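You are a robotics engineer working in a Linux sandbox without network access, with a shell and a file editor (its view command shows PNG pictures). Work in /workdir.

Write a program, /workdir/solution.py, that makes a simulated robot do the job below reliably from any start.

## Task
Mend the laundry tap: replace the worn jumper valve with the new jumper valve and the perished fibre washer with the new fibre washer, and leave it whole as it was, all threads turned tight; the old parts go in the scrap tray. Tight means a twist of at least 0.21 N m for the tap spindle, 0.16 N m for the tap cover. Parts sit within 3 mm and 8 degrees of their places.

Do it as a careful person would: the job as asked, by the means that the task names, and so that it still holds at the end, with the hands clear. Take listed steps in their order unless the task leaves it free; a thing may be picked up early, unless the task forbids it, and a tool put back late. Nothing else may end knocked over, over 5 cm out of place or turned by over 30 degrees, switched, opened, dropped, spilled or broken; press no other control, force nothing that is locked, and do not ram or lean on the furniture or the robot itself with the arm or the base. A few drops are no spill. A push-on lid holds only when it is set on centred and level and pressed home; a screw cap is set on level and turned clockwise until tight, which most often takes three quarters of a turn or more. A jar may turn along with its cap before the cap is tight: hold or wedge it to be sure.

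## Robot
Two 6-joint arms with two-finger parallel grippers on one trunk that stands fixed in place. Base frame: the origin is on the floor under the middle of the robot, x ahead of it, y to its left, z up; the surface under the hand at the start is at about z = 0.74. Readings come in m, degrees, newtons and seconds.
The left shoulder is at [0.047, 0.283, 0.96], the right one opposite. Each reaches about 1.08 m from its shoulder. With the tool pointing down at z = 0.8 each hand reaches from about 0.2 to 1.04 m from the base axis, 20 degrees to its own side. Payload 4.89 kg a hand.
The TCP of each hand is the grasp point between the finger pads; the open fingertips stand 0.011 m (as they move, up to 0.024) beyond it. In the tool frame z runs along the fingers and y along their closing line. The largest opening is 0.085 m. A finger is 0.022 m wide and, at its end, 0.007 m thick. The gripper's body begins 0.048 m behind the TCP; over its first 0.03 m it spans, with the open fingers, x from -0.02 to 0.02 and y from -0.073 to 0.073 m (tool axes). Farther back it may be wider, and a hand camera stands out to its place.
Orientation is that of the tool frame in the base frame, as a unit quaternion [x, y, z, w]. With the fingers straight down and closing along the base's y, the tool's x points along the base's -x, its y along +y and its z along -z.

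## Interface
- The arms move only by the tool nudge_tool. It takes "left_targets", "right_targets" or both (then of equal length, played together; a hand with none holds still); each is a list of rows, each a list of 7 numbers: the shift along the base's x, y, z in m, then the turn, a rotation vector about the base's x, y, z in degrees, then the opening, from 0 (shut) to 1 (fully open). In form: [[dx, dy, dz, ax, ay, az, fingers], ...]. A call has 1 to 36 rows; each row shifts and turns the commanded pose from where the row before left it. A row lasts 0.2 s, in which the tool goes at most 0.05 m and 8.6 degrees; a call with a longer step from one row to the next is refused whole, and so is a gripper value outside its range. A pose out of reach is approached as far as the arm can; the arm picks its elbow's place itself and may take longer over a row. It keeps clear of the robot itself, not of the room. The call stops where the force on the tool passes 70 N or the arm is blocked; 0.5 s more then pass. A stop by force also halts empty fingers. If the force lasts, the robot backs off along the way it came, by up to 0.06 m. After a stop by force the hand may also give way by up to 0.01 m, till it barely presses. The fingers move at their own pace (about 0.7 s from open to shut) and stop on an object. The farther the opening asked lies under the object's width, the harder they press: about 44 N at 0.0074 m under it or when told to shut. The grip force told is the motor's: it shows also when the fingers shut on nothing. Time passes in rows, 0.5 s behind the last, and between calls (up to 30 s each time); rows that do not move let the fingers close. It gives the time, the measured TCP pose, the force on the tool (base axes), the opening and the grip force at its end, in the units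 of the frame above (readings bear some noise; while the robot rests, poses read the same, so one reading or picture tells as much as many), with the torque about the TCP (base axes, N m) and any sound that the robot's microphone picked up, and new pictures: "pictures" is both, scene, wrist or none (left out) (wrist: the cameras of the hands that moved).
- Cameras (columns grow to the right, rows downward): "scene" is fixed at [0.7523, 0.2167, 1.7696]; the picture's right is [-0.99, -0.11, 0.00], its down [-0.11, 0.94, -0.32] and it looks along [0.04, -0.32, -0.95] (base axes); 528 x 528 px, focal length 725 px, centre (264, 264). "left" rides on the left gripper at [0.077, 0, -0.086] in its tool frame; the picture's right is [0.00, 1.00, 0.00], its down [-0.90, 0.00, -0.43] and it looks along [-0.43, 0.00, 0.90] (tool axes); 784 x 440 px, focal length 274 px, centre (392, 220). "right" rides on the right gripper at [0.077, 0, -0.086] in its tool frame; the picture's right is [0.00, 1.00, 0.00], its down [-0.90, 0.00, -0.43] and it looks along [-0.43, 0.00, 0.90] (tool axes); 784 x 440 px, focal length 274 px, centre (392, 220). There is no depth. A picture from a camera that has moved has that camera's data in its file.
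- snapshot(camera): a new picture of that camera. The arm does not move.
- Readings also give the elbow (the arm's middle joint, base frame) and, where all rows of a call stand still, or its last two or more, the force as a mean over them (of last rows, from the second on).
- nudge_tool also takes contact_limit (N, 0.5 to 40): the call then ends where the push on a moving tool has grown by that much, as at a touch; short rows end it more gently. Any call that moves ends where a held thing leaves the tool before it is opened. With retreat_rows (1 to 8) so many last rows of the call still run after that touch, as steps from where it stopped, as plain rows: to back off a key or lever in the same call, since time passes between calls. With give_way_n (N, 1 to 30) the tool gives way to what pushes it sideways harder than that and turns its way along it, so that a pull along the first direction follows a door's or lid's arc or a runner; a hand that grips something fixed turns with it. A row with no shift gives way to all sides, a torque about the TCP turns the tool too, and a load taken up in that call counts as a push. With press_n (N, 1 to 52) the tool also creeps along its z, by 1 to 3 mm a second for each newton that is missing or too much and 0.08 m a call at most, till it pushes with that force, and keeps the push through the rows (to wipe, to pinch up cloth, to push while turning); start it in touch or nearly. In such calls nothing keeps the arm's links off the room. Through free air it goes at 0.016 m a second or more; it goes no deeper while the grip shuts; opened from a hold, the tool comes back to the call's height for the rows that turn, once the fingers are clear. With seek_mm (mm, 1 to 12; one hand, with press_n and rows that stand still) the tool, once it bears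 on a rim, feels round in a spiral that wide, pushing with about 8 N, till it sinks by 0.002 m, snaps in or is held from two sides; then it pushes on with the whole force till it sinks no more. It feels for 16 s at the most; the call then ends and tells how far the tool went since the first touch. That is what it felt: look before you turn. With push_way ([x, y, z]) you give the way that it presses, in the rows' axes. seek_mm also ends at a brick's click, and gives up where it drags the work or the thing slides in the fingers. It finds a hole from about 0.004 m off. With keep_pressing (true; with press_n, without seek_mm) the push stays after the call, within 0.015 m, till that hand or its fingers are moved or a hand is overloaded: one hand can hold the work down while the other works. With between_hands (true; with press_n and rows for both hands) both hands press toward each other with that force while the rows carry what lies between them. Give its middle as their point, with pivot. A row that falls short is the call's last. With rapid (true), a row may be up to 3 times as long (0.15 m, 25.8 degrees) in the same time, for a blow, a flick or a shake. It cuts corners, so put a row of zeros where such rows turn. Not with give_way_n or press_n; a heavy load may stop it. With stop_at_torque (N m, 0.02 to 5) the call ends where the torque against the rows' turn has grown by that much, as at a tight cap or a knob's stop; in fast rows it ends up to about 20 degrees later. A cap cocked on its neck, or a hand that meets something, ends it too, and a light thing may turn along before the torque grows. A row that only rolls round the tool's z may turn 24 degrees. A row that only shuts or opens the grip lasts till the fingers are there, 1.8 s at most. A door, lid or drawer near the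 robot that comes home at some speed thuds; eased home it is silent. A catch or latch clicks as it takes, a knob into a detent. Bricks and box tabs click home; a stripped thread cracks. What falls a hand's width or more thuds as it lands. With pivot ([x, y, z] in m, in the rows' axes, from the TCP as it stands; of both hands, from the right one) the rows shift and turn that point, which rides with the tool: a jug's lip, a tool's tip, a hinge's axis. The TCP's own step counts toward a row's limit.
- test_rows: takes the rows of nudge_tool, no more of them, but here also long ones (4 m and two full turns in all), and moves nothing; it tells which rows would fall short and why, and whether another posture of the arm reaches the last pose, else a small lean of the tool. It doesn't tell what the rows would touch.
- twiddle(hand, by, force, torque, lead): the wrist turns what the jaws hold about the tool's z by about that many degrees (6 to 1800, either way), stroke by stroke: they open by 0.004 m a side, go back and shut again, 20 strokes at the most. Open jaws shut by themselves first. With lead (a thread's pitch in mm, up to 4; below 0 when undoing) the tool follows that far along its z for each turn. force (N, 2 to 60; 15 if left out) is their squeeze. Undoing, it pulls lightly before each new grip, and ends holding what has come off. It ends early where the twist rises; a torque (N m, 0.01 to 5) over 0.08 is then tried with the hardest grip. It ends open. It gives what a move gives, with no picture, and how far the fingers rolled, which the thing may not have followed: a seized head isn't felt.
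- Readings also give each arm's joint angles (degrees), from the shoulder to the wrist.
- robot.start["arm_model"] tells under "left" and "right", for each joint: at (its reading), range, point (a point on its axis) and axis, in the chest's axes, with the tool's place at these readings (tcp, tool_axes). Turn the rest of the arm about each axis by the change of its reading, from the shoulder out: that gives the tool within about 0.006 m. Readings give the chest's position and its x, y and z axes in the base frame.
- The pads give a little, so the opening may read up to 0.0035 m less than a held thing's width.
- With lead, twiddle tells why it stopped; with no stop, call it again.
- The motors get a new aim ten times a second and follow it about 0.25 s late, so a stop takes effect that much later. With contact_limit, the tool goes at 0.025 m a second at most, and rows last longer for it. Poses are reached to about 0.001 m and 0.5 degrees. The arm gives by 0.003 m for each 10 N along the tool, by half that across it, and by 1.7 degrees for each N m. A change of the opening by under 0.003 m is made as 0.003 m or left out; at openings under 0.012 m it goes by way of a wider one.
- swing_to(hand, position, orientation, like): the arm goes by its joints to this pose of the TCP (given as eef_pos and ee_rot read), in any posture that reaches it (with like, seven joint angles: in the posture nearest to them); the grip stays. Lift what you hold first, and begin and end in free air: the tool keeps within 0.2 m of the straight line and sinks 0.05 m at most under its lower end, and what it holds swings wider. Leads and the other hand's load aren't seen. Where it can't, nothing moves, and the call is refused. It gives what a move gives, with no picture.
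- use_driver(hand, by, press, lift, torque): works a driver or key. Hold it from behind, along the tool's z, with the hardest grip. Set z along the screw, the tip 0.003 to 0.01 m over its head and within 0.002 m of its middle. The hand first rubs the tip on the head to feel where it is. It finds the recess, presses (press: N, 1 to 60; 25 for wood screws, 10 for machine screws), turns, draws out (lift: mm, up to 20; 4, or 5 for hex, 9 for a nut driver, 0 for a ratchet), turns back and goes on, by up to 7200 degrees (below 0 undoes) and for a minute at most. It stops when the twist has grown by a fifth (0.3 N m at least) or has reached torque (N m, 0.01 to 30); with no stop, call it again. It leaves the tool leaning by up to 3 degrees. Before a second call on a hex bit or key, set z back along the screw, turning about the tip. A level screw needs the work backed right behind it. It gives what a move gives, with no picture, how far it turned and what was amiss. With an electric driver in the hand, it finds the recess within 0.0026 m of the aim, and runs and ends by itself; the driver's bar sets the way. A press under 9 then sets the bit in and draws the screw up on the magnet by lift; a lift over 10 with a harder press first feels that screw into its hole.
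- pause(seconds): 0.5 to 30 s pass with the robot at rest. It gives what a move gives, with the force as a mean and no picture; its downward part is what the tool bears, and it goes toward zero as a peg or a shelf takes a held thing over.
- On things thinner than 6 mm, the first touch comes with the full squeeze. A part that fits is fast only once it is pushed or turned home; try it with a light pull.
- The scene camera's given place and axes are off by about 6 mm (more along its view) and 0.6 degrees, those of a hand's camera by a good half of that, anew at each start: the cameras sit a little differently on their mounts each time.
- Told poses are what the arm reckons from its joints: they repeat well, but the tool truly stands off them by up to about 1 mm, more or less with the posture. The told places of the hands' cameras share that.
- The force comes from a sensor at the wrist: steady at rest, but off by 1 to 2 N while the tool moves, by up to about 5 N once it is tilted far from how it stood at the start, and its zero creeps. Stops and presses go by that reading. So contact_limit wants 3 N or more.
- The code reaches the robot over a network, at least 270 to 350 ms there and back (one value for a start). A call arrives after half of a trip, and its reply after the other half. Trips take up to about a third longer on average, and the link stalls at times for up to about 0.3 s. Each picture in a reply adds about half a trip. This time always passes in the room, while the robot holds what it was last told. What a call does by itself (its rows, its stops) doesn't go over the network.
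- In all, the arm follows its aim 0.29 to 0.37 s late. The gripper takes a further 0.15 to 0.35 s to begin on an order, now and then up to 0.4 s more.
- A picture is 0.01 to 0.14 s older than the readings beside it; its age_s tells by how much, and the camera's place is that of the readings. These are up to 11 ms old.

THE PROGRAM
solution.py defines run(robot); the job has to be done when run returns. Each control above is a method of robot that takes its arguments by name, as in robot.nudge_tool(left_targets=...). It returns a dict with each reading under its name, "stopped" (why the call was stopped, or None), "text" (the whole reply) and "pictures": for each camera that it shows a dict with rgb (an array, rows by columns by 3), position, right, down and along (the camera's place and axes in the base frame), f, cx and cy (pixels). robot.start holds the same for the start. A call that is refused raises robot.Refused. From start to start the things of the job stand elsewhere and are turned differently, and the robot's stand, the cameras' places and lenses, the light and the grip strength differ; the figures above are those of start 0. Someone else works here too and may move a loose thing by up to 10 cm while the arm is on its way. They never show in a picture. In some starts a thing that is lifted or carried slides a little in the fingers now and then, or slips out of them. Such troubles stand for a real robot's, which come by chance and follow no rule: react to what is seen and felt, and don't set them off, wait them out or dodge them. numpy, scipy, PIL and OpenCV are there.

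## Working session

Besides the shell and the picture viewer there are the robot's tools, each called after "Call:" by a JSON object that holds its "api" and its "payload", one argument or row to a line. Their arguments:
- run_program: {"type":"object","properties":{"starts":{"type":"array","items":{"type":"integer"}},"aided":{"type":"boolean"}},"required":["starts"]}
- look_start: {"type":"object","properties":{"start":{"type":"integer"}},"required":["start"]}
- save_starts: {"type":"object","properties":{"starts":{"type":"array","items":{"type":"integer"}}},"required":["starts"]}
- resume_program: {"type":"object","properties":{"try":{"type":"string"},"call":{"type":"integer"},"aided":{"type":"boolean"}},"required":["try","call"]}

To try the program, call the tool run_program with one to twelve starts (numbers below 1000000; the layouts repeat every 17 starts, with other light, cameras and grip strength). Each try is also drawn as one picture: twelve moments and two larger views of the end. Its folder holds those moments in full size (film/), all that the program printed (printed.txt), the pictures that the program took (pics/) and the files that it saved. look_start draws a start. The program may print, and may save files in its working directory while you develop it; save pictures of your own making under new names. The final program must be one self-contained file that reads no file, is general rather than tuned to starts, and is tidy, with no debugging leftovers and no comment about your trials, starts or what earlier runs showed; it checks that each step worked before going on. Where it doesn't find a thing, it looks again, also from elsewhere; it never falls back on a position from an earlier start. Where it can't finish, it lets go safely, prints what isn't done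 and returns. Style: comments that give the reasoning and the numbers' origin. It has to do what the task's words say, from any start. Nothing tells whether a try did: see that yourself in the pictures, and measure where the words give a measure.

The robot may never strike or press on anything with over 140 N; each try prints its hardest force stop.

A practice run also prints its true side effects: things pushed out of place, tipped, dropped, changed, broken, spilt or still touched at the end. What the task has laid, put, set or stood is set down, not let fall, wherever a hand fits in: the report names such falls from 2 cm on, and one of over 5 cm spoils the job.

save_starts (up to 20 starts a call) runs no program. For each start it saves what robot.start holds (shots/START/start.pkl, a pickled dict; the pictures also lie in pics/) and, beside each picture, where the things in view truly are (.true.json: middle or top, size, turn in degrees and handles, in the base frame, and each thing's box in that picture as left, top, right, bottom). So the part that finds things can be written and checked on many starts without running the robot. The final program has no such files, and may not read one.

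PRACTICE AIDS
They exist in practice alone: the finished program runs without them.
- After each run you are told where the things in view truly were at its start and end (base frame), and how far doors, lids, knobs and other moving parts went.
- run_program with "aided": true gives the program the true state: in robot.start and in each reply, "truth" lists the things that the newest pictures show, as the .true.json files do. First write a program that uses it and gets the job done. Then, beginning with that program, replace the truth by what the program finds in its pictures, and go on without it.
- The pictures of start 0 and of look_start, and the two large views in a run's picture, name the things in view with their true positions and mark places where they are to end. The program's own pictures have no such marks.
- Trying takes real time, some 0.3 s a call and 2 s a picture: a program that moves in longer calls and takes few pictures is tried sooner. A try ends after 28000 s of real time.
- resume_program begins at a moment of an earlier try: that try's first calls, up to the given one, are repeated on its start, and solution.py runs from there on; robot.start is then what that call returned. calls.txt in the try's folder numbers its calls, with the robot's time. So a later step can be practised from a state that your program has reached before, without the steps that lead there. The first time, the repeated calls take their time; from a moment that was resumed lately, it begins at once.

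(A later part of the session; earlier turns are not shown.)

```bash
cd /workdir && sed -n 1,420p solution.py
```

```text
"""Mends the laundry tap: a new jumper valve and fibre washer go in, the old ones into the scrap tray.

The tap is a stack. From the top: a push-in button, the cross handle, the screwed-on cover, the
screwed-in spindle, and under that the valve in the bore and the washer on the rim. The right hand
takes it down in this order, stands the good parts on the board, and builds it up again.

Seeing. There is no depth, so each thing is a model of turned bodies whose edges are fitted to three
or more pictures from the hand's camera. Colours only say where to search, and tell old from new.
The camera's mount is measured on the tap itself and the board's height is felt, which leaves errors
of about 1 mm.

Doing. Each step is "look, act, look again", till a look shows the part where it belongs; threads
and button are also tried by feel. What has slipped or been moved is searched for, and what has
fallen over is stood up again with slanting grips.

Units are m, degrees, N and N m, and poses are in the base frame, unless a comment says otherwise.
"""
import contextlib
import copy
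import itertools
from typing import NamedTuple

import cv2
import numpy as np
from scipy import ndimage
from scipy.optimize import least_squares
from scipy.spatial.transform import Rotation

MM = 0.001
X, Y, UP = np.eye(3)


# ---------------------------------------------------------------- geometry

def turn(vector):
    """Rotation matrix of a rotation vector in degrees."""
    return cv2.Rodrigues(np.radians(np.asarray(vector, float)))[0]


def turn_between(start, end):
    """Rotation vector (degrees, base axes) that takes one orientation to another."""
    return Rotation.from_matrix(end @ start.T).as_rotvec(degrees=True)


def unit(vector):
    return vector / (np.linalg.norm(vector, axis=-1, keepdims=True) + 1e-12)


def angle(a, b):
    return float(np.degrees(np.arccos(np.clip(unit(a) @ unit(b), -1, 1))))


def swing(start, end):
    """The shortest rotation from one direction to another."""
    axis = np.cross(start, end)
    return turn(angle(start, end) * (unit(axis) if np.linalg.norm(axis) > 1e-9 else X))


def apart(a, b):
    """Distance of two points, seen from above."""
    return float(np.hypot(*(a - b)[:2]))


def wrapped(degrees, period=360):
    return (degrees + period / 2) % period - period / 2


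def at_height(point, z):
    return np.array([point[0], point[1], z])


class Pose(NamedTuple):
    R: np.ndarray = np.eye(3)
    p: np.ndarray = np.zeros(3)

    def __call__(self, points):
        return points @ self.R.T + self.p

    def __matmul__(self, other):
        return Pose(self.R @ other.R, self(other.p))

    def inverse(self):
        return Pose(self.R.T, -self.p @ self.R)

    def shifted(self, by):
        return Pose(self.R, self.p + by)

    @property
    def axis(self):
        return self.R[:, 2]

    @property
    def tilt(self):
        return angle(self.axis, UP)

    @property
    def bearing(self):
        """Which way the axis leans."""
        return float(np.degrees(np.arctan2(self.axis[1], self.axis[0])))

    @property
    def yaw(self):
        return float(np.degrees(np.arctan2(self.R[1, 0], self.R[0, 0])))


class Lathe:
    """A body turned from an outline of (radius, height) corners in mm, listed anticlockwise.

    With 4 or 6 sides it is a prism, whose radii are measured to the flats. `longer` draws a
    four-sided one out to an oblong, by that many mm at each end of x and y.
    """
    CELL, BORDER = 0.25 * MM, 8

    def __init__(self, outline, sides=36, place=Pose(), longer=(0, 0)):
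        self.outline, self.longer = np.array(outline) * MM, np.array(longer) * MM
        self.sides, self.place, self.back = sides, place, place.inverse()
        # Signed distance to the outline, as a picture in (radius, height).
        self.cell = max(self.CELL, np.ptp(self.outline, axis=0).max() / 400)
        self.corner = self.outline.min(0) * [0, 1] - self.BORDER * self.cell
        cells = (self.outline - self.corner) / self.cell
        cells[self.outline[:, 0] == 0, 0] = 0
        solid = np.zeros(np.ceil(cells.max(0)).astype(int)[::-1] + self.BORDER, np.uint8)
        cv2.fillPoly(solid, [np.round(cells).astype(np.int32)], 1)
        outside, inside = (ndimage.distance_transform_edt(m) for m in (1 - solid, solid))
        self.field = (outside - np.maximum(inside - 1, 0)) * self.cell

    def raised(self, by):
        twin = copy.copy(self)
        twin.place = self.place.shifted(by * UP)
        twin.back = twin.place.inverse()
        return twin

    def distance(self, points):
        """Distance of points from the body, below zero inside it."""
        x, y, z = np.moveaxis(self.back(points), -1, 0)
        if self.sides == 4:
            r = np.maximum(np.maximum(abs(x) - self.longer[0], abs(y) - self.longer[1]), 0)
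        elif self.sides == 6:
            r = np.maximum(abs(x), 0.5 * abs(x) + 0.866 * abs(y))
        else:
            r = np.hypot(x, y)
        u, v = (r - self.corner[0]) / self.cell + 0.5, (z - self.corner[1]) / self.cell + 0.5
        cu, cv = np.minimum(u, self.field.shape[1] - 1), np.clip(v, 0, self.field.shape[0] - 1)
        return self.field[cv.astype(int), cu.astype(int)] + np.hypot(u - cu, v - cv) * self.cell

    def mesh(self):
        """Its edges as (start, end, one face's normal, the other's) and faces as (middle, area)."""
        around = (np.arange(self.sides) + 0.5) * 2 * np.pi / self.sides
        ring = np.column_stack([np.cos(around), np.sin(around)])
        ring /= np.cos(np.pi / self.sides) if self.sides < 8 else 1
        here = self.place(np.array([np.column_stack([r * ring + np.sign(r * ring) * self.longer,
                                                     np.full(self.sides, z)]) for r, z in self.outline]))
        beside, above = np.roll(here, -1, 1), np.roll(here, -1, 0)
        across = np.roll(above, -1, 1)
        area = np.cross(across - here, above - beside) / 2
        normal = unit(area)
        edges = np.concatenate([np.stack([here, beside, normal, np.roll(normal, 1, 0)], 2),
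                                np.stack([here, above, normal, np.roll(normal, 1, 1)], 2)]).reshape(-1, 4, 3)
        real = np.linalg.norm(edges[:, 2:], axis=2).min(1) > 0.5
        faces = np.stack([(here + beside + above + across) / 4, area], 2).reshape(-1, 2, 3)
        return edges[real], faces[np.linalg.norm(faces[:, 1], axis=1) > 1e-9]


class Shape:
    """A union of lathes, with points along its edges (for pictures) and over its faces."""

    def __init__(self, *lathes, spacing=2.5 * MM):
        self.lathes = lathes
        edges, faces = (np.concatenate(kind) for kind in zip(*(lathe.mesh() for lathe in lathes)))
        run = edges[:, 1] - edges[:, 0]
        count = np.maximum(np.round(np.linalg.norm(run, axis=1) / spacing), 1).astype(int)
        which = np.repeat(np.arange(len(edges)), count)
        share = np.concatenate([(np.arange(n) + 0.5) / n for n in count])
        points = edges[which, 0] + share[:, None] * run[which]
        outer = self.distance(points) > -0.6 * MM
        self.points, which = points[outer], which[outer]
        self.runs, self.normals = (run / count[:, None])[which], edges[which, 2:]
        # A bend of over 30 degrees shows from any side, a gentler one only as the outline.
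        self.sharp = np.einsum("ij,ij->i", self.normals[:, 0], self.normals[:, 1]) < 0.866
        self.faces = faces[self.distance(faces[:, 0]) > -0.6 * MM]
        self.middle = (self.points.min(0) + self.points.max(0)) / 2
        self.radius = np.linalg.norm(self.points - self.middle, axis=1).max()

    def distance(self, points):
        return np.min([lathe.distance(points) for lathe in self.lathes], axis=0)


def box(length, width, low, high, place=Pose()):
    half = min(length, width) / 2
    return Lathe([(0, low), (half, low), (half, high), (0, high)], 4, place, (length / 2 - half, width / 2 - half))


def level(height, bearing=0):
    """The place of a lathe that lies level at that height (mm) and points along that bearing."""
    return Pose(turn(bearing * UP) @ turn(90 * Y), height * MM * UP)


# ---------------------------------------------------------------- the things of the job
# Outlines are in mm, measured in close pictures from above and from the side. Heights on the
# tap count from the board that its plate stands on.

# Colours as ranges of warmth (log R/B), greenness (log GG/RB) and lightness (mean log), each
# taken relative to the blue board, which cancels a camera's cast and the light.
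COLOURS = {
    "board": ((-0.12, 0.12), (-0.09, 0.10), (-0.7, 0.6)),
    "red": ((0.7, 3), (-3, -0.35), (-2, 1)),
    "brass": ((0.75, 3), (0.15, 2), (-1.6, 0.45)),
    "chrome": ((0.11, 0.5), (-0.12, 0.12), (-0.5, 2)),
    "verdigris": ((-0.25, 0.6), (0.38, 2), (-1.6, 0.5)),
    "brown": ((0.42, 0.95), (-0.2, 0.14), (-1.6, 0.25)),
    "green": ((0.08, 0.4), (0.09, 0.5), (-1, 0.3)),
    "yellow": ((0.5, 3), (0.25, 2), (-1, 1.2)),
    "paper": ((0.13, 0.6), (-0.12, 0.12), (0.2, 2)),
}

BUTTON_SHAPE = Shape(Lathe([(0, 8), (3, 8), (3, 0), (8.2, 0), (8.8, 1.4), (9, 3), (9, 9), (8.8, 10.6), (8.2, 12),
                            (0, 12)], 24))
HANDLE_ARM = [(0, 9), (4.4, 9), (4.3, 17.5), (6.3, 23.5), (6.3, 26), (5.5, 28), (4, 29), (0, 29)]
HANDLE_SHAPE = Shape(Lathe([(5.3, 0), (10.8, 0), (11.5, 0.7), (11.5, 18.5), (10, 20), (5.3, 20)]),
                     *(Lathe(HANDLE_ARM, 20, level(11, bearing)) for bearing in (0, 90, 180, 270)))
COVER_SHAPE = Shape(Lathe([(21.5, 0), (26, 0), (26, 37), (23.5, 38), (23.5, 42), (17, 42), (17, 46), (10.5, 46),
                           (10.5, 40), (21.5, 37)]))
SPINDLE_SHAPE = Shape(Lathe([(0, 27), (4, 27), (4, 0), (9.5, 0), (9.5, 40), (4.6, 40), (4.6, 61), (2.7, 61),
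                             (2.7, 67), (2, 68), (0, 68)], 24),
                      Lathe([(5, 9), (14.5, 9), (14.5, 27), (5, 27)], 6))                           # hexagon
VALVE_SHAPE = Shape(Lathe([(0, 0), (8.5, 0), (9, 2.5), (9, 5), (3, 5), (3, 34), (1.8, 35.5), (0, 36)], 24))
WASHER_SHAPE = Shape(Lathe([(12.3, 0), (19, 0), (19, 3), (12.3, 3)]))
TAP_SHAPE = Shape(Lathe([(0, 0), (55, 0), (55, 19), (52.5, 22), (0, 22)], 4, longer=(20, 0)),      # plate
                  Lathe([(0, 19), (8, 19), (8, 106), (0, 111)], 16, level(48)),                     # spout
                  Lathe([(0, 22), (27.5, 22), (27.5, 27), (19, 27.5), (19, 60), (27, 60), (27, 66),     # body
                         (20, 66), (20, 74.5), (16, 74.5), (16, 80.7), (11.75, 80.7), (11.75, 83),
                         (9.9, 83), (9.9, 66), (0, 66)]))
TRAY_SHAPE = Shape(Lathe([(0, 0), (45, 0), (45, 22), (42, 22), (42, 4), (0, 4)], 4, longer=(0, 15)), spacing=5 * MM)
# The leaflet is a sheet that leans back on a prop; its origin is the middle of its foot.
LEAFLET_SHAPE = Shape(box(420, 4, 0, 297, Pose(turn(27 * X))), spacing=20 * MM)
TAP_TOP = 148 * MM                      # of the button
PITCH, THREAD_TURNS = 1.5 * MM, 4       # both threads rise by 6 mm in four turns, and are then free
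TABLE, PEG = -9 * MM, 10 * MM           # the table's top and the shelf of the washer's peg, from the board
TRAY_FLOOR, PLATE = 4 * MM, 22 * MM     # from the undersides of tray and tap


class Part(NamedTuple):
    name: str
    shape: Shape
    colour: str
    seat: float             # the height of its foot on the tap
    entry: float            # the height of what it has to pass over on the way there
    width: float            # across the grip
    band: tuple             # from where to where along its axis it has that width
    tips: float             # where the fingertips are on it for fitting, from its foot
    lying: float = None     # the tilt at which it rests on its side
    repeat: int = 0         # degrees from one flat or arm to the next; 0 if it is round
    tint: float = 0.3       # the least share of it that shows its colour, the rest being shine or shade
    tight: float = 0        # the twist that the task asks for on its thread


def part_in_mm(name, shape, colour, seat, entry, width, band, tips, **more):
    return Part(name, shape, colour, seat * MM, entry * MM, width * MM, (band[0] * MM, band[1] * MM), tips * MM, **more)


# The entry is the top of the spindle (143), of the tap's rim (83) or of the valve's stem (102). The tips
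# are chosen for the longest hold that keeps the fingers off what is under the part on the tap.
BUTTON = part_in_mm("tap button", BUTTON_SHAPE, "red", 136, 143, 18, (0, 12), 1.5, lying=90)
HANDLE = part_in_mm("cross handle", HANDLE_SHAPE, "chrome", 116, 143, 58, (7, 15), 2, repeat=90)
COVER = part_in_mm("tap cover", COVER_SHAPE, "chrome", 66, 143, 52, (0, 37), 14.5, lying=90, tight=0.16)
SPINDLE = part_in_mm("tap spindle", SPINDLE_SHAPE, "brass", 75, 102, 29, (9, 27), 12, lying=90, repeat=60, tight=0.21)
OLD_VALVE = part_in_mm("worn jumper valve", VALVE_SHAPE, "verdigris", 66, 83, 6, (6, 34), 20.3, lying=101)
NEW_VALVE = OLD_VALVE._replace(name="jumper valve", colour="brass", tint=0.2)
OLD_WASHER = part_in_mm("perished fibre washer", WASHER_SHAPE, "brown", 80.7, 102, 38, (0, 3), -4.5, tint=0.65)
NEW_WASHER = OLD_WASHER._replace(name="fibre washer", colour="red", tint=0.3)


def mounted(*parts):
    """The lathes of these parts at their places on the tap."""
    return [lathe.raised(part.seat) for part in parts for lathe in part.shape.lathes]


# ---------------------------------------------------------------- pictures

SLOPE_UNIT = 1 / 8000       # brightness slopes are kept as 16-bit numbers, which halves a picture's memory


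def tip_reach(opening):
    """How far the fingertips stand beyond the TCP: the linkage swings them from the told 11 mm out to 24."""
    return float(np.interp(opening / MM, [0, 18, 29, 38, 52, 58, 70, 85],
                           [24.3, 24, 23.5, 22.5, 20.5, 19, 16, 11])) * MM


def finger_blocks(opening):
    """Pad, finger and links of both fingers, each as the 8 corners of a block in tool axes."""
    half, tip = opening / 2 / MM, tip_reach(opening) / MM
    # Two cross-sections each, as (half width in x, inner y, outer y, z), from side views of a gripper.
    blocks = [((11, half, half + 7.5, tip), (11, half, half + 7.5, tip - 38)),
              ((8, half + 7, half + 12, tip - 6), (8, half + 7, half + 15, tip - 38)),
              ((13, half, half + 16, tip - 38), (14, half, half + 30, tip - 54)),
              ((20, half, half + 30, tip - 54), (20, 5, 66 + half / 5, -80))]
    return np.array([[(sx * x, side * y, z) for x, inner, outer, z in block
                      for sx, y in ((-1, inner), (1, inner), (1, outer), (-1, outer))]
                     for block in blocks for side in (-1, 1)]) * MM


class Picture:
    """A camera picture with its pose, its edges and the part that the fingers leave free."""

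    def __init__(self, data, mount=Pose(), tool=None, opening=0.0, board_colour=None):
        self.rgb = data["rgb"]
        self.size = np.array(self.rgb.shape[1::-1])
        self.f, self.centre = data["f"], np.array([data["cx"], data["cy"]]) - 0.5
        # A hand camera is placed from the TCP: its own told place strays 1 to 2 mm from that reading.
        self.told = Pose(np.column_stack([data[k] for k in ("right", "down", "along")]),
                         np.array(data["position"]) if tool is None else tool.p)
        self.tool, self.opening = tool, opening
        self.remount(mount)
        smooth = self.smooth()
        # Edges count relative to the brightness around them, so that shade doesn't weaken them.
        shade = cv2.GaussianBlur(smooth.mean(2), (0, 0), 3)[..., None] + 20
        gx, gy = (cv2.Scharr(smooth, cv2.CV_32F, *d) / (32 * shade) for d in ((1, 0), (0, 1)))
        self.slope = [np.int16(g / SLOPE_UNIT) for g in (gx, gy)]
        # For searching: each edge's direction as a complex number of twice its angle, spread a little.
        twice = np.dstack([(gx * gx - gy * gy).mean(2), 2 * (gx * gy).mean(2)])
        twice /= (gx * gx + gy * gy).mean(2)[..., None] + 0.04 ** 2
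        self.edges = cv2.GaussianBlur(twice, (0, 0), 1.0).view(np.complex64)[..., 0]
        self.recolour(board_colour)

    def smooth(self):
        return cv2.GaussianBlur(self.rgb.astype(np.float32), (0, 0), 0.6)

    def tone(self):
        """Warmth, greenness and lightness of each pixel; adding 6 keeps grain in the dark from giving colours."""
        return np.log(self.smooth() + 6) @ np.float32([[1, -1, 1 / 3], [0, 2, 1 / 3], [-1, -1, 1 / 3]])

    def recolour(self, board_colour):
        self.board_colour, self.last_map = board_colour, {}

    def remount(self, mount):
        """Places the camera by that mount, and marks what the hand itself covers."""
        self.camera = self.told @ mount
        self.free = np.ones(self.rgb.shape[:2], np.uint8)
        if self.tool is not None:
            for block in finger_blocks(self.opening):
                cv2.fillConvexPoly(self.free, cv2.convexHull(self.project(self.tool(block)).astype(np.int32)), 0)
            self.free[-45:] = 0         # the gripper's body
            self.free = cv2.erode(self.free, np.ones((5, 5), np.uint8))

    def without(self, bodies):
        """The same picture, with what these (shape, pose) bodies cover counted as unseen."""
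        twin = copy.copy(self)
        twin.free = self.free.copy()
        for shape, pose in bodies:
            hull = cv2.convexHull(self.project(pose(shape.points)).astype(np.int32))
            cv2.polylines(cv2.fillConvexPoly(twin.free, hull, 0), [hull], True, 0, 7)
        return twin

    def coloured(self, colour):
        """A map that is 1 where the picture has that colour and 0 elsewhere."""
        if colour not in self.last_map:
            low, high = np.array(COLOURS[colour]).T + self.board_colour
            self.last_map = {colour: cv2.inRange(self.tone(), low, high).astype(np.float32) / 255}
        return self.last_map[colour]

    def pixels(self, points):
        """Where points that are given in the camera's axes fall."""
        return self.centre + self.f * points[..., :2] / np.maximum(points[..., 2:], 0.02)

    def project(self, points):
        return self.pixels(self.camera.inverse()(points))

    def read(self, image, pixels):
        """The values of a map of this picture at these pixels; zero beyond its border."""
        spots = np.asarray(pixels, np.float32)
        flat = spots.reshape(-1, 2)
        rows = np.resize(flat, (len(flat) // 1024 + 1, 1024, 2))        # remap takes under 32767 to a row
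        values = cv2.remap(image, rows, None, cv2.INTER_LINEAR)
        return values.reshape(-1, *image.shape[2:])[:len(flat)].reshape(spots.shape[:-1] + image.shape[2:])

    def shows(self, points):
        """Which points lie in the picture and not behind a finger."""
        pixels = self.project(points)
        seen = self.read(self.free, pixels) > 0
        if self.tool is not None:       # the camera looks in between the pads
            inside = abs(self.tool.inverse()(points) - [0, 0, 0.01]) < [0.04, self.opening / 2 - 0.5 * MM, 0.05]
            seen |= inside.all(-1)
        return seen & (abs(pixels - self.size / 2) < self.size / 2 - 6).all(-1)


SIGHT_STEPS = np.cumsum(np.linspace(0.8, 8, 40)) * MM      # fine near a point, for thin walls


def in_sight(picture, points, bodies):
    """Which points the camera sees, past these (shape, pose) bodies."""
    seen = picture.shows(points)
    rays = unit(picture.camera.p - points)
    for shape, pose in bodies:
        back = pose.inverse()
        start, way = back(points), rays @ pose.R
        nearest = np.linalg.norm(np.cross(start - shape.middle, way), axis=1)
        test = np.flatnonzero(seen & (nearest < shape.radius))
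        if len(test):
            steps = SIGHT_STEPS[SIGHT_STEPS < np.linalg.norm(start[test] - shape.middle, axis=1).max() + shape.radius]
            seen[test] = shape.distance(start[test, None] + steps[:, None] * way[test, None]).min(1) > -0.3 * MM
    return seen


def outline_points(picture, shape, pose, others=()):
    """The shape's edge points that show: (points, their normals in the picture, pixels each stands for)."""
    facing = np.einsum("ijk,ik->ij", shape.normals, pose.inverse()(picture.camera.p) - shape.points) > 0
    which = np.flatnonzero((facing[:, 0] != facing[:, 1]) | (shape.sharp & facing[:, 0]))
    which = which[in_sight(picture, pose(shape.points[which]), [(shape, pose), *others])]
    points, half = shape.points[which], shape.runs[which] / 2
    run = picture.project(pose(points + half)) - picture.project(pose(points - half))
    return points, unit(run)[:, ::-1] * [1, -1], np.linalg.norm(run, axis=1)


def edges_near(picture, pixels, normals, blur):
    """For each point the offset (pixels, along its normal) of a like edge, and how sure that is (0 to 1)."""
    steps = np.arange(-np.ceil(2 * blur) - 1, np.ceil(2 * blur) + 1.1, 0.5)
    gx, gy = (picture.read(s, pixels[:, None] + steps[:, None] * normals[:, None]) * SLOPE_UNIT for s in picture.slope)
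    nx, ny = normals.T[:, :, None, None]
    across, along = ((gx * nx + gy * ny) ** 2).mean(2), ((gx * ny - gy * nx) ** 2).mean(2)
    size = np.sqrt(across)
```

```bash
cd /workdir && cat dev/summ.sh; ./dev/summ.sh 048 | head -80; ls runs/048_start613 | head
```

```text
#!/bin/sh
# anomalies of a batch
for d in /workdir/runs/$1_start*; do echo "## $(basename $d) cal $(grep ' calibrated ' $d/log.txt | tail -1 | awk '{print $NF}') surveys $(grep -c ' stock ' $d/log.txt) $(tail -2 $d/log.txt | tr '\n' ' ' | cut -c1-90)"; grep -E "Setback|MAKE|SHOVED|TAP MOVED|still False|thud|crack|CRASH" $d/log.txt | cut -c1-130; done
## 048_start612 cal 0.45 surveys 1 1123.1    feel False [-216.4 -114.8 139.8] yaw -120 F [-0.6 -0.1 -0.3] Tz 0.02 w 85.0 1130
## 048_start613 cal 0.41 surveys 2 1190.2    feel False [-247.0 -112.6 139.7] yaw 120 F [0.2 -0.2 0.2] Tz -0.02 w 85.3 1197.3
## 048_start614 cal 0.49 surveys 1 1079.7    feel False [-250.4 -39.5 139.9] yaw -120 F [1.4 -0.8 0.2] Tz -0.02 w 84.9 1086.6
## 048_start615 cal 0.52 surveys 1 1137.7    feel False [-251.4 -96.6 139.4] yaw 120 F [-0.3 -0.1 0.0] Tz 0.02 w 85.3 1144.7 
## 048_start616 cal 0.45 surveys 1 1064.1    feel False [-110.6 -155.3 139.5] yaw 120 F [0.4 -0.2 -0.5] Tz -0.01 w 85.1 1071.
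## 048_start617 cal 0.45 surveys 2 1205.2    feel False [-164.7 -144.7 140.2] yaw 120 F [-0.2 -0.1 -0.5] Tz 0.01 w 85.1 1212.
 916.8    still False chrome tol 4 near -341 best -238
Setback: the cross handle is no longer where it was
## 048_start618 cal 0.43 surveys 1 1197.8    feel False [-207.1 -81.5 139.8] yaw -120 F [0.1 -0.3 0.8] Tz -0.02 w 85.1 1204.8
 708.6    still False brass tol 2 near 69 best 192
Setback: the tap spindle has slid in the fingers
## 048_start619 cal 0.44 surveys 1 1098.1    feel False [-156.1 -4.8 140.8] yaw -120 F [-0.1 -0.2 -0.5] Tz -0.01 w 85.3 1105.
## 048_start620 cal 0.41 surveys 1 1116.7    feel False [-197.5 -129.6 139.5] yaw 120 F [0.0 0.1 -0.3] Tz 0.01 w 85.3 1123.8 
## 048_start621 cal 0.49 surveys 1 1152.2    feel False [-251.6 -96.5 139.3] yaw 120 F [0.9 0.3 -0.2] Tz -0.03 w 84.7 1159.0 
## 048_start622 cal 0.51 surveys 2 1154.7    feel False [-252.1 -97.2 140.0] yaw 120 F [-0.3 0.6 0.5] Tz -0.01 w 85.1 1161.5 
 882.6    still False chrome tol 4 near -407 best -372
Setback: the cross handle is no longer where it was
## 048_start623 cal 0.49 surveys 2 1489.7    feel False [-251.4 -97.3 139.4] yaw 120 F [-0.1 0.5 0.2] Tz 0.02 w 85.2 1496.7 c
Setback: stopped in row 8 (right hand): the held thing left the tool; the commanded pose is now the measured one
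Setback: stopped in row 4 (right hand): the held thing left the tool; the commanded pose is now the measured one
 835.8 MAKE ROOM tap spindle
 911.1 MAKE ROOM tap spindle
calls.txt
film
film.png
log.txt
pics
printed.txt
rec.pkl
solution.py
```

```bash
cd /workdir && cat src/g_job.py
```

```text
# ---------------------------------------------------------------- the job

TAKING_OFF = (BUTTON, HANDLE, COVER, SPINDLE)
SCRAP = (OLD_VALVE, OLD_WASHER)
FITTING = (NEW_VALVE, NEW_WASHER, SPINDLE, COVER, HANDLE, BUTTON)
ATTEMPTS = 14           # for one part; making room round a fallen one and standing it up can take seven


class Job:
    def __init__(self, robot):
        self.robot, self.hand = robot, Hand(robot, "right")
        self.bench = Bench(robot, self.hand)
        self.planner = Planner(self.bench)
        self.carried = None     # (part, grip) while a part hangs in the fingers alone
        self.fastened = set()   # parts that were felt to be tight or home
        self.fallen = set()     # parts that left the fingers without being set down
        self.handle_yaw = None  # on the tap, as it was

    # ------------------------------------------------------------ gripping and letting go

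    def close_on(self, part, width):
        """Shuts the fingers and checks that they hold something of that width (the pads give up to 3.5 mm)."""
        self.hand.jaws(0)
        if not -5 * MM < self.hand["opening"] - width < 3 * MM or self.hand["opening"] < 3 * MM:
            raise Setback(f"the fingers didn't close on the {part.name}")

    def regrip(self, part, yaw, z):
        """Takes a new grip on a threaded part, with the wrist turned back."""
        goal = Pose(attitude(yaw), at_height(self.bench.tap.p, z))
        # The hexagon's corners stand 2.3 mm beyond its flats.
        self.hand.jaws(part.width + 12 * MM)
        self.hand.move(goal)
        self.hand.trim(goal)
        self.close_on(part, part.width)

    def give_up(self, tool, why):
        """The setback of having been at that tool pose to no avail; the planner will shun it."""
        self.planner.failed.append(tool)
        return Setback(why)

    def take(self, part, grip):
        """Grips the part, frees it if it is on the tap, and lifts it clear. Gives the grip as it came out."""
        hand, bench = self.hand, self.bench
        pose, entry = bench.places[part], self.planner.backed_off(part, grip, grip.tool)
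        hand.width = grip.opening
        bench.travel(entry)
        if np.linalg.norm(entry.p - hand.pose.p) > 10 * MM:
            raise self.give_up(grip.tool, f"the arm doesn't get to the {part.name}")
        # It may have been moved while the hand was on its way.
        if not is_still_at(bench.picture(), part.shape, pose, 4 * MM, bench.bodies(part), part.colour):
            raise self.give_up(grip.tool, f"the {part.name} is no longer where it was")
        hand.trim(entry)
        touched = hand.feel(grip.tool.p - hand.pose.p)
        if np.linalg.norm(grip.tool.p - hand.pose.p) > 4 * MM:
            raise self.give_up(grip.tool, f"the fingers met something on the way to the {part.name}")
        # Fingertips that have come down on the board stay just above it.
        hand.trim(Pose(grip.tool.R, at_height(grip.tool.p, hand.pose.p[2] + 0.5 * MM)) if touched else grip.tool)
        bench.unsure.add(part)
        self.fastened.discard(part)
        rest = hand["force"][2]
        self.close_on(part, grip.width)
        grip = grip._replace(held=grip.held.shifted((grip.tool.p - hand.pose.p) @ grip.tool.axis * UP))
        seated = bench.on_tap(pose) and pose.tilt < 1
        if seated and part.tight:
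            self.unscrew(part, rest)
        elif seated and part is BUTTON:
            self.pull_off(rest)
        # Slowly till it is past what it sat on, so that a part that jams doesn't lift the tap.
        rise = bench.z + part.entry - pose.p[2] if bench.on_tap(pose) else 20 * MM
        if hand.feel((max(rise, 0) + 5 * MM) * UP, limit=12):       # under half of the tap's 27 N
            raise Setback(f"the {part.name} doesn't come free")
        self.carried = part, grip
        return grip

    def release(self, part, grip):
        """Opens the fingers and draws them back along their axis."""
        self.carried = None
        self.hand.jaws(grip.opening)
        self.hand.move(self.planner.backed_off(part, grip, self.hand.pose), step=20 * MM)

    def set_down(self, part, grip, tool):
        """Lowers the part till it is felt to rest, and lets go. It may have slid by up to 12 mm in the fingers."""
        hand, bench = self.hand, self.bench
        bench.travel(tool.shifted(15 * MM * UP))
        if self.hand["opening"] < grip.width - 5 * MM:
            raise Setback(f"the {part.name} has slipped out")
        if not hand.feel(-29 * MM * UP) or hand.pose.p[2] > tool.p[2] + 12 * MM:
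            raise self.give_up(tool, f"the place for the {part.name} isn't as it was")
        bench.places[part] = Pose(tool.R, at_height(hand.pose.p, tool.p[2])) @ grip.held
        self.release(part, grip)
        if grip.pitch == 0:
            bench.unsure.discard(part)

    def shove(self, part, tool, shift):
        """Pushes a part into the open with the shut fingertips."""
        hand, bench = self.hand, self.bench
        pose = bench.places[part]
        self.planner.failed.append(tool)        # a second push, if need be, is to be another one
        above = tool.shifted((2 * part.shape.radius + 10 * MM) * UP)
        hand.width = 0
        bench.travel(above)
        hand.trim(above)
        if hand.feel(tool.p - hand.pose.p):
            hand.send([hand.row(1 * MM * UP)])
        if hand.pose.p[2] > tool.p[2] + 4 * MM:
            raise Setback(f"the fingers met something on the way to the {part.name}")
        hand.feel(shift)
        bench.places[part] = pose.shifted(at_height(hand.pose.p - tool.p, 0))
        bench.unsure.add(part)
        hand.move(hand.pose.shifted(-3 * MM * unit(shift)))

    def make_room(self, part):
        """For a part that can't be gripped where it lies: carries its nearest neighbour away, or else pushes it out."""
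        bench, planner = self.bench, self.planner
        pose = bench.places[part]
        gaps = {other: gap(pose(part.shape.points), [(other.shape, place)]) for other, place in bench.places.items()
                if other not in (part, NEW_WASHER, *SCRAP) and not bench.on_tap(place)}
        for other in sorted((other for other in gaps if gaps[other] < HAND_ROOM), key=gaps.get):
            plan = planner.stand_up(other, bench.find(other), 0, [(part.shape, pose)])
            if plan:
                return self.carry(other, plan)
        push = None if bench.on_tap(pose) else planner.shove(part, pose)
        if push is None:
            raise Setback(f"no way was found to take the {part.name} and set it down")
        self.shove(part, *push)

    def carry(self, part, plan):
        """Carries out a planned (grip, place); where there is none, makes room for one."""
        if plan is None:
            return self.make_room(part)
        grip, place = plan
        self.take(part, grip)
        self.set_down(part, grip, place)

    def recover(self):
        """Leaves the hand empty and high after a setback: a carried part is set down on the board first."""
        hand, bench = self.hand, self.bench
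        for rank in range(3):
            part, grip = self.carried or (None, None)
            if part is None or hand["opening"] < grip.width - 5 * MM or hand["grasp_force"] < 10:
                break
            spots = self.planner.board_spots(part, grip.pitch == 0)[rank:]
            places = (self.planner.set_down(part, grip, tilt, spots) for tilt in (0, part.lying or 0, 180))
            place = next(filter(None, places), None)
            with contextlib.suppress(Setback):
                if place:
                    self.set_down(part, grip, place)
        if self.carried:
            self.fallen.add(self.carried[0])
        self.carried = None
        with contextlib.suppress(Setback):
            hand.jaws(min(hand["opening"] + 12 * MM, WIDEST))
            hand.feel(-30 * MM * hand.pose.axis, limit=10)
        hand.move(Pose(hand.pose.R, at_height(hand.pose.p, max(bench.high, hand.pose.p[2]))))
        self.robot.pause(seconds=2)     # for what has fallen to come to rest

    # ------------------------------------------------------------ threads and the button

    def stroke(self, by, pace, lead=0.0, **options):
        """Rolls by that many degrees, following the thread; `lead` more at the start keeps a light pull or push."""
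        count = int(np.ceil(abs(by) / pace))
        shifts = np.full(count, PITCH * by / 360 / count)
        shifts[:3] += lead / 3
        return self.hand.send([self.hand.row(shift * UP, by / count * UP) for shift in shifts], **options)

    def unscrew(self, part, rest):
        """Turns the part anticlockwise under a pull of about 5 N, until it follows that pull.

        The arm gives 3 mm for 10 N, so an aim 2 mm ahead of the thread makes the pull. `rest` is the force's zero.
        """
        hand = self.hand
        self.stroke(24, 8)      # gently, while the thread breaks loose
        for _ in range(2 * THREAD_TURNS + 1):
            self.stroke(max(YAW_LIMIT - hand.yaw, 1), 23.5, 2 * MM)
            z = hand.pose.p[2]
            if hand["force"][2] - rest > -3.2:
                hand.send([hand.row(3 * MM * UP)])
                if hand.pose.p[2] > z + 2 * MM and hand["force"][2] - rest > -4:
                    return
            # 300 degrees are five flats of the hexagon.
            self.regrip(part, hand.yaw - 2 * YAW_LIMIT, z)
        raise Setback(f"the {part.name} doesn't come off its thread")

    def screw_tight(self, part):
        """Turns the part clockwise from the start of its thread until the twist is twice what is asked.

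        A stroke ends at 0.15 N m, over the thread's own drag; the rest is put on in steps of 1.5 degrees,
        and read while the hand stands still. The first stroke pushes with about 8 N, for the thread to catch.
        """
        hand = self.hand
        z = self.bench.z + part.seat + PITCH * THREAD_TURNS + part.tips + tip_reach(part.width)
        turned, yaw = 0, hand.yaw
        while turned < 360 * (THREAD_TURNS + 2):
            self.regrip(part, yaw, z)
            rest = hand["wrist_torque"][2]
            # Fast rows overrun a stop, so the stroke that should end the thread is slow.
            stopped = self.stroke(-2 * YAW_LIMIT, 23.5 if turned < 360 * (THREAD_TURNS - 1) else 12,
                                  -3 * MM if turned == 0 else -1 * MM, stop_at_torque=0.15)
            while stopped and hand.yaw > -YAW_LIMIT - 5:
                hand.send([hand.row(rotation=-1.5 * UP)])
                twist = hand["wrist_torque"][2] - rest
                if twist > 2 * part.tight + 0.03:
                    if turned + yaw - hand.yaw < 360 * (THREAD_TURNS - 1):
                        raise Setback(f"the {part.name} binds before the end of its thread")
                    self.fastened.add(part)
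                    return
            turned, z = turned + yaw - hand.yaw, hand.pose.p[2]
            yaw = YAW_LIMIT - (YAW_LIMIT + 3 - hand.yaw) % 60 + 3       # as far back as whole flats allow
        raise Setback(f"the thread of the {part.name} doesn't take")

    def pull_off(self, rest):
        """Pulls on the button, 2 N more at each step, till it comes. The tap weighs 27 N and mustn't be lifted."""
        hand, z = self.hand, self.hand.pose.p[2]
        for step in range(20):
            hand.send([hand.row(1 * MM * UP)])
            if hand.pose.p[2] > z + 3 * MM and hand["force"][2] - rest > -5:
                return
            if hand["force"][2] - rest < -25:
                break
        hand.send([hand.row(-(step + 1) * MM * UP / 4)] * 4)
        raise Setback("the button doesn't come off")

    def press_button(self, grip):
        """Presses the button home with the shut fingertips, and tries it with a pull of about 4 N."""
        hand, bench = self.hand, self.bench
        tool = hand.pose
        self.release(BUTTON, grip)
        for then_pull in (True, False):     # the pull may lift it a little, so a second press follows
            bench.feel_button()
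            hand.send([hand.row()] * 15, press_n=48)        # push fits are told to take up to 45 N
            hand.move(hand.pose.shifted(25 * MM * UP))
            if then_pull:
                hand.width = grip.opening
                goal = Pose(tool.R, bench.seat(BUTTON).p + (BUTTON.tips + tip_reach(BUTTON.width)) * UP)
                hand.send([hand.row()])
                hand.move(goal, step=10 * MM)
                hand.trim(goal)
                self.close_on(BUTTON, BUTTON.width)
                z = hand.pose.p[2]
                hand.send([hand.row(2 * MM * UP)])
                fast = hand.pose.p[2] < z + 1 * MM
                hand.send([hand.row(-2 * MM * UP)])
                self.release(BUTTON, grip)
        if not fast or abs(bench.feel_button() - bench.z - TAP_TOP) > 1.5 * MM:
            raise Setback("the button isn't home")
        self.fastened.add(BUTTON)

    # ------------------------------------------------------------ the three kinds of step

    def grip_yaw(self, part, pose):
        """The yaw to take a part with: a thread wants the whole stroke ahead."""
        return -YAW_LIMIT if part.tight and self.bench.on_tap(pose) else 0

    def is_aside(self, part, pose):
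        return pose.tilt < 1 and not self.bench.on_tap(pose)

    def put_aside(self, part, pose):
        """Stands the part on the board, or lays it there as a step on the way to that."""
        if part is HANDLE and self.handle_yaw is None:
            self.handle_yaw = pose.yaw - self.bench.tap.yaw
        self.carry(part, self.planner.stand_up(part, pose, self.grip_yaw(part, pose)))

    def is_scrapped(self, part, pose):
        if self.bench.on_tap(pose):
            return False
        # All of it within the tray's outline, and down on its floor or on the other old part.
        x, y, z = self.bench.find_tray().inverse()(pose(part.shape.points)).T
        return abs(x).max() < 45 * MM and abs(y).max() < 60 * MM and z.min() < 10 * MM

    def scrap(self, part, pose):
        """Sets the part down in the tray, or on the board first if no grip does for both."""
        if self.bench.on_tap(pose):
            self.bench.find_tray()
        tilts = sorted((0, part.lying or 0), key=lambda tilt: abs(tilt - pose.tilt))
        self.carry(part, self.planner.transfer(part, pose, 0, tilts, self.planner.tray_spots(part))
                   or self.planner.stand_up(part, pose, 0))

    def is_fitted(self, part, pose):
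        """Well inside the 3 mm and 8 degrees that are allowed, and fastened if it can be."""
        turned = wrapped(pose.yaw - self.bench.tap.yaw - self.handle_yaw, 90) if part is HANDLE else 0
        return (np.linalg.norm(pose.p - self.bench.seat(part).p) < 2 * MM and pose.tilt < 4 and abs(turned) < 5
                and (part in self.fastened or not (part.tight or part is BUTTON)))

    def lower_into_place(self, part, grip, home):
        """Lowers the held part till the tool is at `home`, feeling for the way in where it meets a rim."""
        hand = self.hand

        def lower():
            hand.feel((home.p[2] - hand.pose.p[2] - 4 * MM) * UP)
            return hand.pose.p[2] - home.p[2]

        # A valve that stops under 13 mm short is inside the bore, which guides it; it has only slid in the fingers.
        short, slack = lower(), {NEW_WASHER: 0.9, NEW_VALVE: 13}.get(part, 2.5) * MM
        # A washer that was picked off the board hangs at the very fingertips, and a push would flip it out.
        by_the_tips = grip.held.p[2] > part.tips + tip_reach(grip.width) + 2 * MM
        for count in range(0 if by_the_tips else 3):
            # On their rims washer and button are only 2 and 4 mm short, which a slide in the fingers can hide.
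            in_doubt = count == 0 and part in (NEW_WASHER, BUTTON)
            if short < slack and not in_doubt:
                break
            hand.send([hand.row()], press_n=8, seek_mm=3)
            before, short = short, lower()
            if short > before - 0.3 * MM:       # more of that would only drag the tap along
                break
        # A threaded part that is this far in can't topple, and its turns will tell whether it has caught.
        if short > max(slack, (6 if part.tight else 3) * MM):
            raise Setback(f"the {part.name} doesn't go into its place")

    def fit(self, part, pose):
        """Takes the part squarely and puts it on the tap; one that isn't standing free is first stood on the board."""
        hand, bench = self.hand, self.bench
        on_its_rim = part is NEW_WASHER and bench.on_tap(pose) and pose.tilt < 10
        grip = (on_its_rim or self.is_aside(part, pose)) and self.planner.square_grip(part, pose, 0)
        if not grip:
            return self.put_aside(part, pose)
        # The spindle hides valve and washer for good, so they get a last look.
        for under in (NEW_VALVE, NEW_WASHER) if part is SPINDLE else ():
            bench.unsure.add(under)
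            if not self.is_fitted(under, bench.find(under)):
                return self.achieve(under, self.is_fitted, self.fit)
        grip = self.take(part, grip)
        yaw = YAW_LIMIT if part.tight else wrapped(bench.tap.yaw + self.handle_yaw, 90)
        home = Pose(attitude(yaw), bench.seat(part).p + (grip.held.p[2] + PITCH * THREAD_TURNS * bool(part.tight)) * UP)
        above = Pose(home.R, at_height(home.p, bench.z + part.entry + grip.held.p[2] + 12 * MM))
        bench.travel(above)
        hand.trim(above)
        picture, held = bench.picture(), hand.pose @ grip.held
        # Of the valve too little shows between the pads; a slide of it is felt instead.
        if part is not NEW_VALVE and not is_still_at(picture, part.shape, held, 2 * MM, colour=part.colour):
            raise Setback(f"the {part.name} has slid in the fingers")
        if not is_still_at(picture, TAP_SHAPE, bench.tap, 4 * MM, [(part.shape, held), *bench.bodies(part)[1:]]):
            self.recover()
            bench.look_round()
            raise Setback("the tap is no longer where it was")
        self.lower_into_place(part, grip, home)
        self.carried = None
        bench.places[part] = Pose(home.R @ grip.held.R, bench.seat(part).p)
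        if part is BUTTON:
            self.press_button(grip)
        elif part.tight:
            self.screw_tight(part)
            bench.places[part] = Pose(hand.pose.R @ grip.held.R, bench.seat(part).p)
        if part is not BUTTON:
            self.release(part, grip)
        if part in self.fastened:
            bench.unsure.discard(part)

    # ------------------------------------------------------------ all of it

    def achieve(self, part, done, step):
        """Looks at the part and takes the step, over again, until a look shows that it is done."""
        for _ in range(ATTEMPTS):
            try:
                pose = self.bench.find(part)
                # A part that has fallen into its place is still taken up and set down properly.
                if done(part, pose) and part not in self.fallen:
                    return
                self.fallen.discard(part)
                step(part, pose)
            except (Setback, self.robot.Refused) as trouble:
                print("Setback:", trouble)
                self.recover()
        raise Stuck(f"the {part.name} couldn't be brought to its place")

    def steps(self):
        """The job as (its words, part, test that it is done, step toward that)."""
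        # A valve that lies is stood up first, while the board has the most room for that.
        # Something may fall into the tray or move it meanwhile, so the scrap gets a last look.
        return ([("stand the jumper valve ready", NEW_VALVE, self.is_aside, self.put_aside)]
                + [(f"take off the {part.name}", part, self.is_aside, self.put_aside) for part in TAKING_OFF]
                + [(f"put the {part.name} in the tray", part, self.is_scrapped, self.scrap) for part in SCRAP]
                + [(f"fit the {part.name}", part, self.is_fitted, self.fit) for part in FITTING]
                + [(f"check on the {part.name}", part, self.is_scrapped, self.scrap) for part in SCRAP])

    def run(self):
        left, steps = Hand(self.robot, "left"), self.steps()
        try:
            # One hand does it all. The other makes room and uncovers the scene camera's view.
            left.move(Pose(attitude(0), np.array([0.45, 0.36, 1.15])))
            self.bench.first_look()
            while steps:
                _, part, done, step = steps[0]
                self.achieve(part, done, step)
                steps.pop(0)
            print("The tap is mended.")
        except (Stuck, Setback, self.robot.Refused) as trouble:
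            print(f"Stopped, as {trouble}. Not done:", "; ".join(step[0] for step in steps))
        with contextlib.suppress(Setback, self.robot.Refused):
            self.recover()
            self.hand.move(Pose(attitude(0), at_height(self.hand.pose.p, self.bench.high + 0.05)))


def run(robot):
    Job(robot).run()
```

```bash
cd /workdir && grep -n " stock " runs/048_start613/log.txt; L=$(grep -n " stock " runs/048_start613/log.txt | tail -1 | cut -d: -f1); sed -n "$((L-25)),$((L+15))p" runs/048_start613/log.txt | cut -c1-170
```

```text
7:  59.9 stock tray ('[0.563 -0.214 0.749]', -82) leaflet ('[0.788 -0.367 0.740]', -2) cpu 3.1
65: 324.4 stock tray ('[0.563 -0.214 0.749]', -82) leaflet ('[0.790 -0.369 0.740]', -2) cpu 3.0
 171.1    feel True [-35.1 -113.6 21.4] yaw -0 F [-0.3 -0.3 1.7] Tz 0.02 w 58.0
 184.5    seen? True cross handle [1745.06 0.40 6583.68 0.84] at [-35.4 -113.9 -1.0] tilt 1 yaw -0 ERR [-0.2 -0.7 -0.8] true tilt 0
 184.5 found cross handle at [-35.3 -113.8 -0.0] tilt 0 yaw -0 ERR [-0.2 -0.6 0.2] true tilt 0 cpu 0.4
 184.5 ===== put_aside tap cover
 194.4    follow [-0.1 0.3] 0.4 0.39
 194.4    seen? True tap cover [3170.20 0.47 18274.06 0.72] at [-0.0 0.4 66.5] tilt 0 yaw -4 ERR [0.1 -0.6 0.7] true tilt 0
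 194.4 found tap cover at [-0.0 0.3 66.0] tilt 0 yaw -0 ERR [0.1 -0.6 0.2] true tilt 0 cpu 0.8
 194.4 plan grip [-0.0 0.3 101.0] yaw -150 lean [0 0] pitch 0 open 68 place [-140.0 -45.0 35.0] yaw 0 lean [0 0] tilt 0
 198.1    still True chrome tol 4 near 577 best 577
 203.1    feel False [0.2 0.6 101.3] yaw -150 F [-0.4 -0.7 0.7] Tz 0.02 w 68.5
 205.7    closed [0.2 0.6 101.5] yaw -150 F [-0.4 -0.3 0.5] Tz 0.02 w 52.1
 207.3    stroke False [0.1 0.6 101.6] yaw -126 F [-0.3 -0.4 0.7] Tz -0.06 w 52.1
 210.8    stroke False [-0.0 0.5 102.7] yaw 150 F [-0.8 0.0 -5.3] Tz -0.03 w 52.1
 223.5    closed [0.1 0.5 103.2] yaw -150 F [-0.1 -0.5 0.3] Tz 0.00 w 52.1
 227.2    stroke False [0.1 0.3 104.6] yaw 150 F [-0.4 -0.3 -5.1] Tz -0.02 w 52.1
 237.7    closed [-0.2 0.3 104.6] yaw -150 F [-0.2 -0.2 0.8] Tz 0.01 w 52.1
 241.3    stroke False [-0.1 0.5 105.8] yaw 150 F [2.3 1.9 -5.5] Tz -0.03 w 52.1
 253.4    closed [-0.0 0.2 105.6] yaw -149 F [-0.4 0.2 0.6] Tz 0.01 w 52.1
 257.1    stroke False [-0.3 0.3 106.9] yaw 150 F [-3.8 0.7 -5.0] Tz -0.02 w 52.1
 268.6    closed [-0.0 0.4 107.1] yaw -150 F [-0.5 -0.2 0.7] Tz 0.00 w 52.1
 272.4    stroke False [0.5 0.4 110.4] yaw 150 F [-0.3 0.0 -0.2] Tz 0.01 w 52.1
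 278.9    feel False [0.6 0.1 195.0] yaw 150 F [-0.1 -0.1 -0.3] Tz -0.01 w 52.1
 285.0    feel True [-139.3 -44.4 35.9] yaw 0 F [-0.1 -0.5 0.7] Tz 0.02 w 52.1
 298.4    seen? False tap cover [3191.06 0.01 17606.64 0.00] at [-139.5 -44.7 0.7] tilt 2 yaw 151 ERR [-1.2 -98.8 0.9] true tilt 0
 298.4    seen? False tap cover [1562.57 0.04 14889.50 0.00] at [-150.2 -34.0 24.8] tilt 107 yaw 179 ERR [10.0 -88.1 -4.5] true tilt 0
 324.4 stock tray ('[0.563 -0.214 0.749]', -82) leaflet ('[0.790 -0.369 0.740]', -2) cpu 3.0
 324.4    seen? True tap button [389.23 0.56 658.17 0.98] at [-102.7 -99.0 -0.2] tilt 10 yaw 0 ERR [-0.1 0.0 -0.1] true tilt 0
 324.4    seen? True cross handle [1514.45 0.38 3114.82 0.94] at [-35.8 -114.6 -1.5] tilt 2 yaw -0 ERR [-0.6 -1.2 -1.3] true tilt 0
 324.4    seen? True fibre washer [826.63 0.72 1514.79 0.95] at [-265.3 50.8 8.4] tilt 1 yaw 120 ERR [-0.1 -0.1 -0.9] true tilt 0
 324.4    seen? True jumper valve [455.94 0.65 672.26 0.48] at [-215.1 83.0 0.1] tilt 0 yaw 3 ERR [0.0 0.0 0.2] true tilt 0
 324.4    seen? True tap cover [2587.44 0.50 6375.36 0.88] at [-137.8 54.1 0.1] tilt 1 yaw 2 ERR [0.4 -0.4 0.3] true tilt 0
 324.4    seen? False tap cover [953.11 0.11 3072.91 0.18] at [183.2 -29.8 37.1] tilt 147 yaw -0 ERR [308.9 -83.4 -5.0] true tilt 0
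 324.4    seen? False tap cover [1039.53 0.28 3061.58 0.02] at [213.9 -78.8 39.6] tilt 38 yaw 2 ERR [366.1 -133.8 35.0] true tilt 0
 324.4    seen? True tap cover [885.16 0.26 2140.81 0.99] at [168.1 -261.8 31.3] tilt 116 yaw 70 ERR [294.6 -333.8 -1.5] true tilt 0
 349.9    seen? True tap cover [3149.36 0.50 17630.42 0.62] at [-137.4 54.6 0.1] tilt 1 yaw -2 ERR [0.6 -0.4 0.3] true tilt 0
 349.9    seen? True tap cover [3147.49 0.50 17513.15 0.62] at [-137.4 54.7 0.1] tilt 1 yaw -3 ERR [0.6 -0.3 0.3] true tilt 0
 349.9 found tap cover at [-137.7 54.5 0.0] tilt 0 yaw -0 ERR [0.4 -0.4 0.2] true tilt 0 cpu 22.1
 349.9 ===== put_aside tap spindle
 361.9    follow [-0.1 0.1] 0.2 0.44
 361.9    seen? True tap spindle [1589.24 0.49 6421.84 0.88] at [-0.1 0.2 75.2] tilt 0 yaw 0 ERR [0.2 -0.7 0.4] true tilt 0
 361.9 found tap spindle at [0.1 0.2 75.0] tilt 0 yaw 0 ERR [0.2 -0.7 0.2] true tilt 0 cpu 0.8
```

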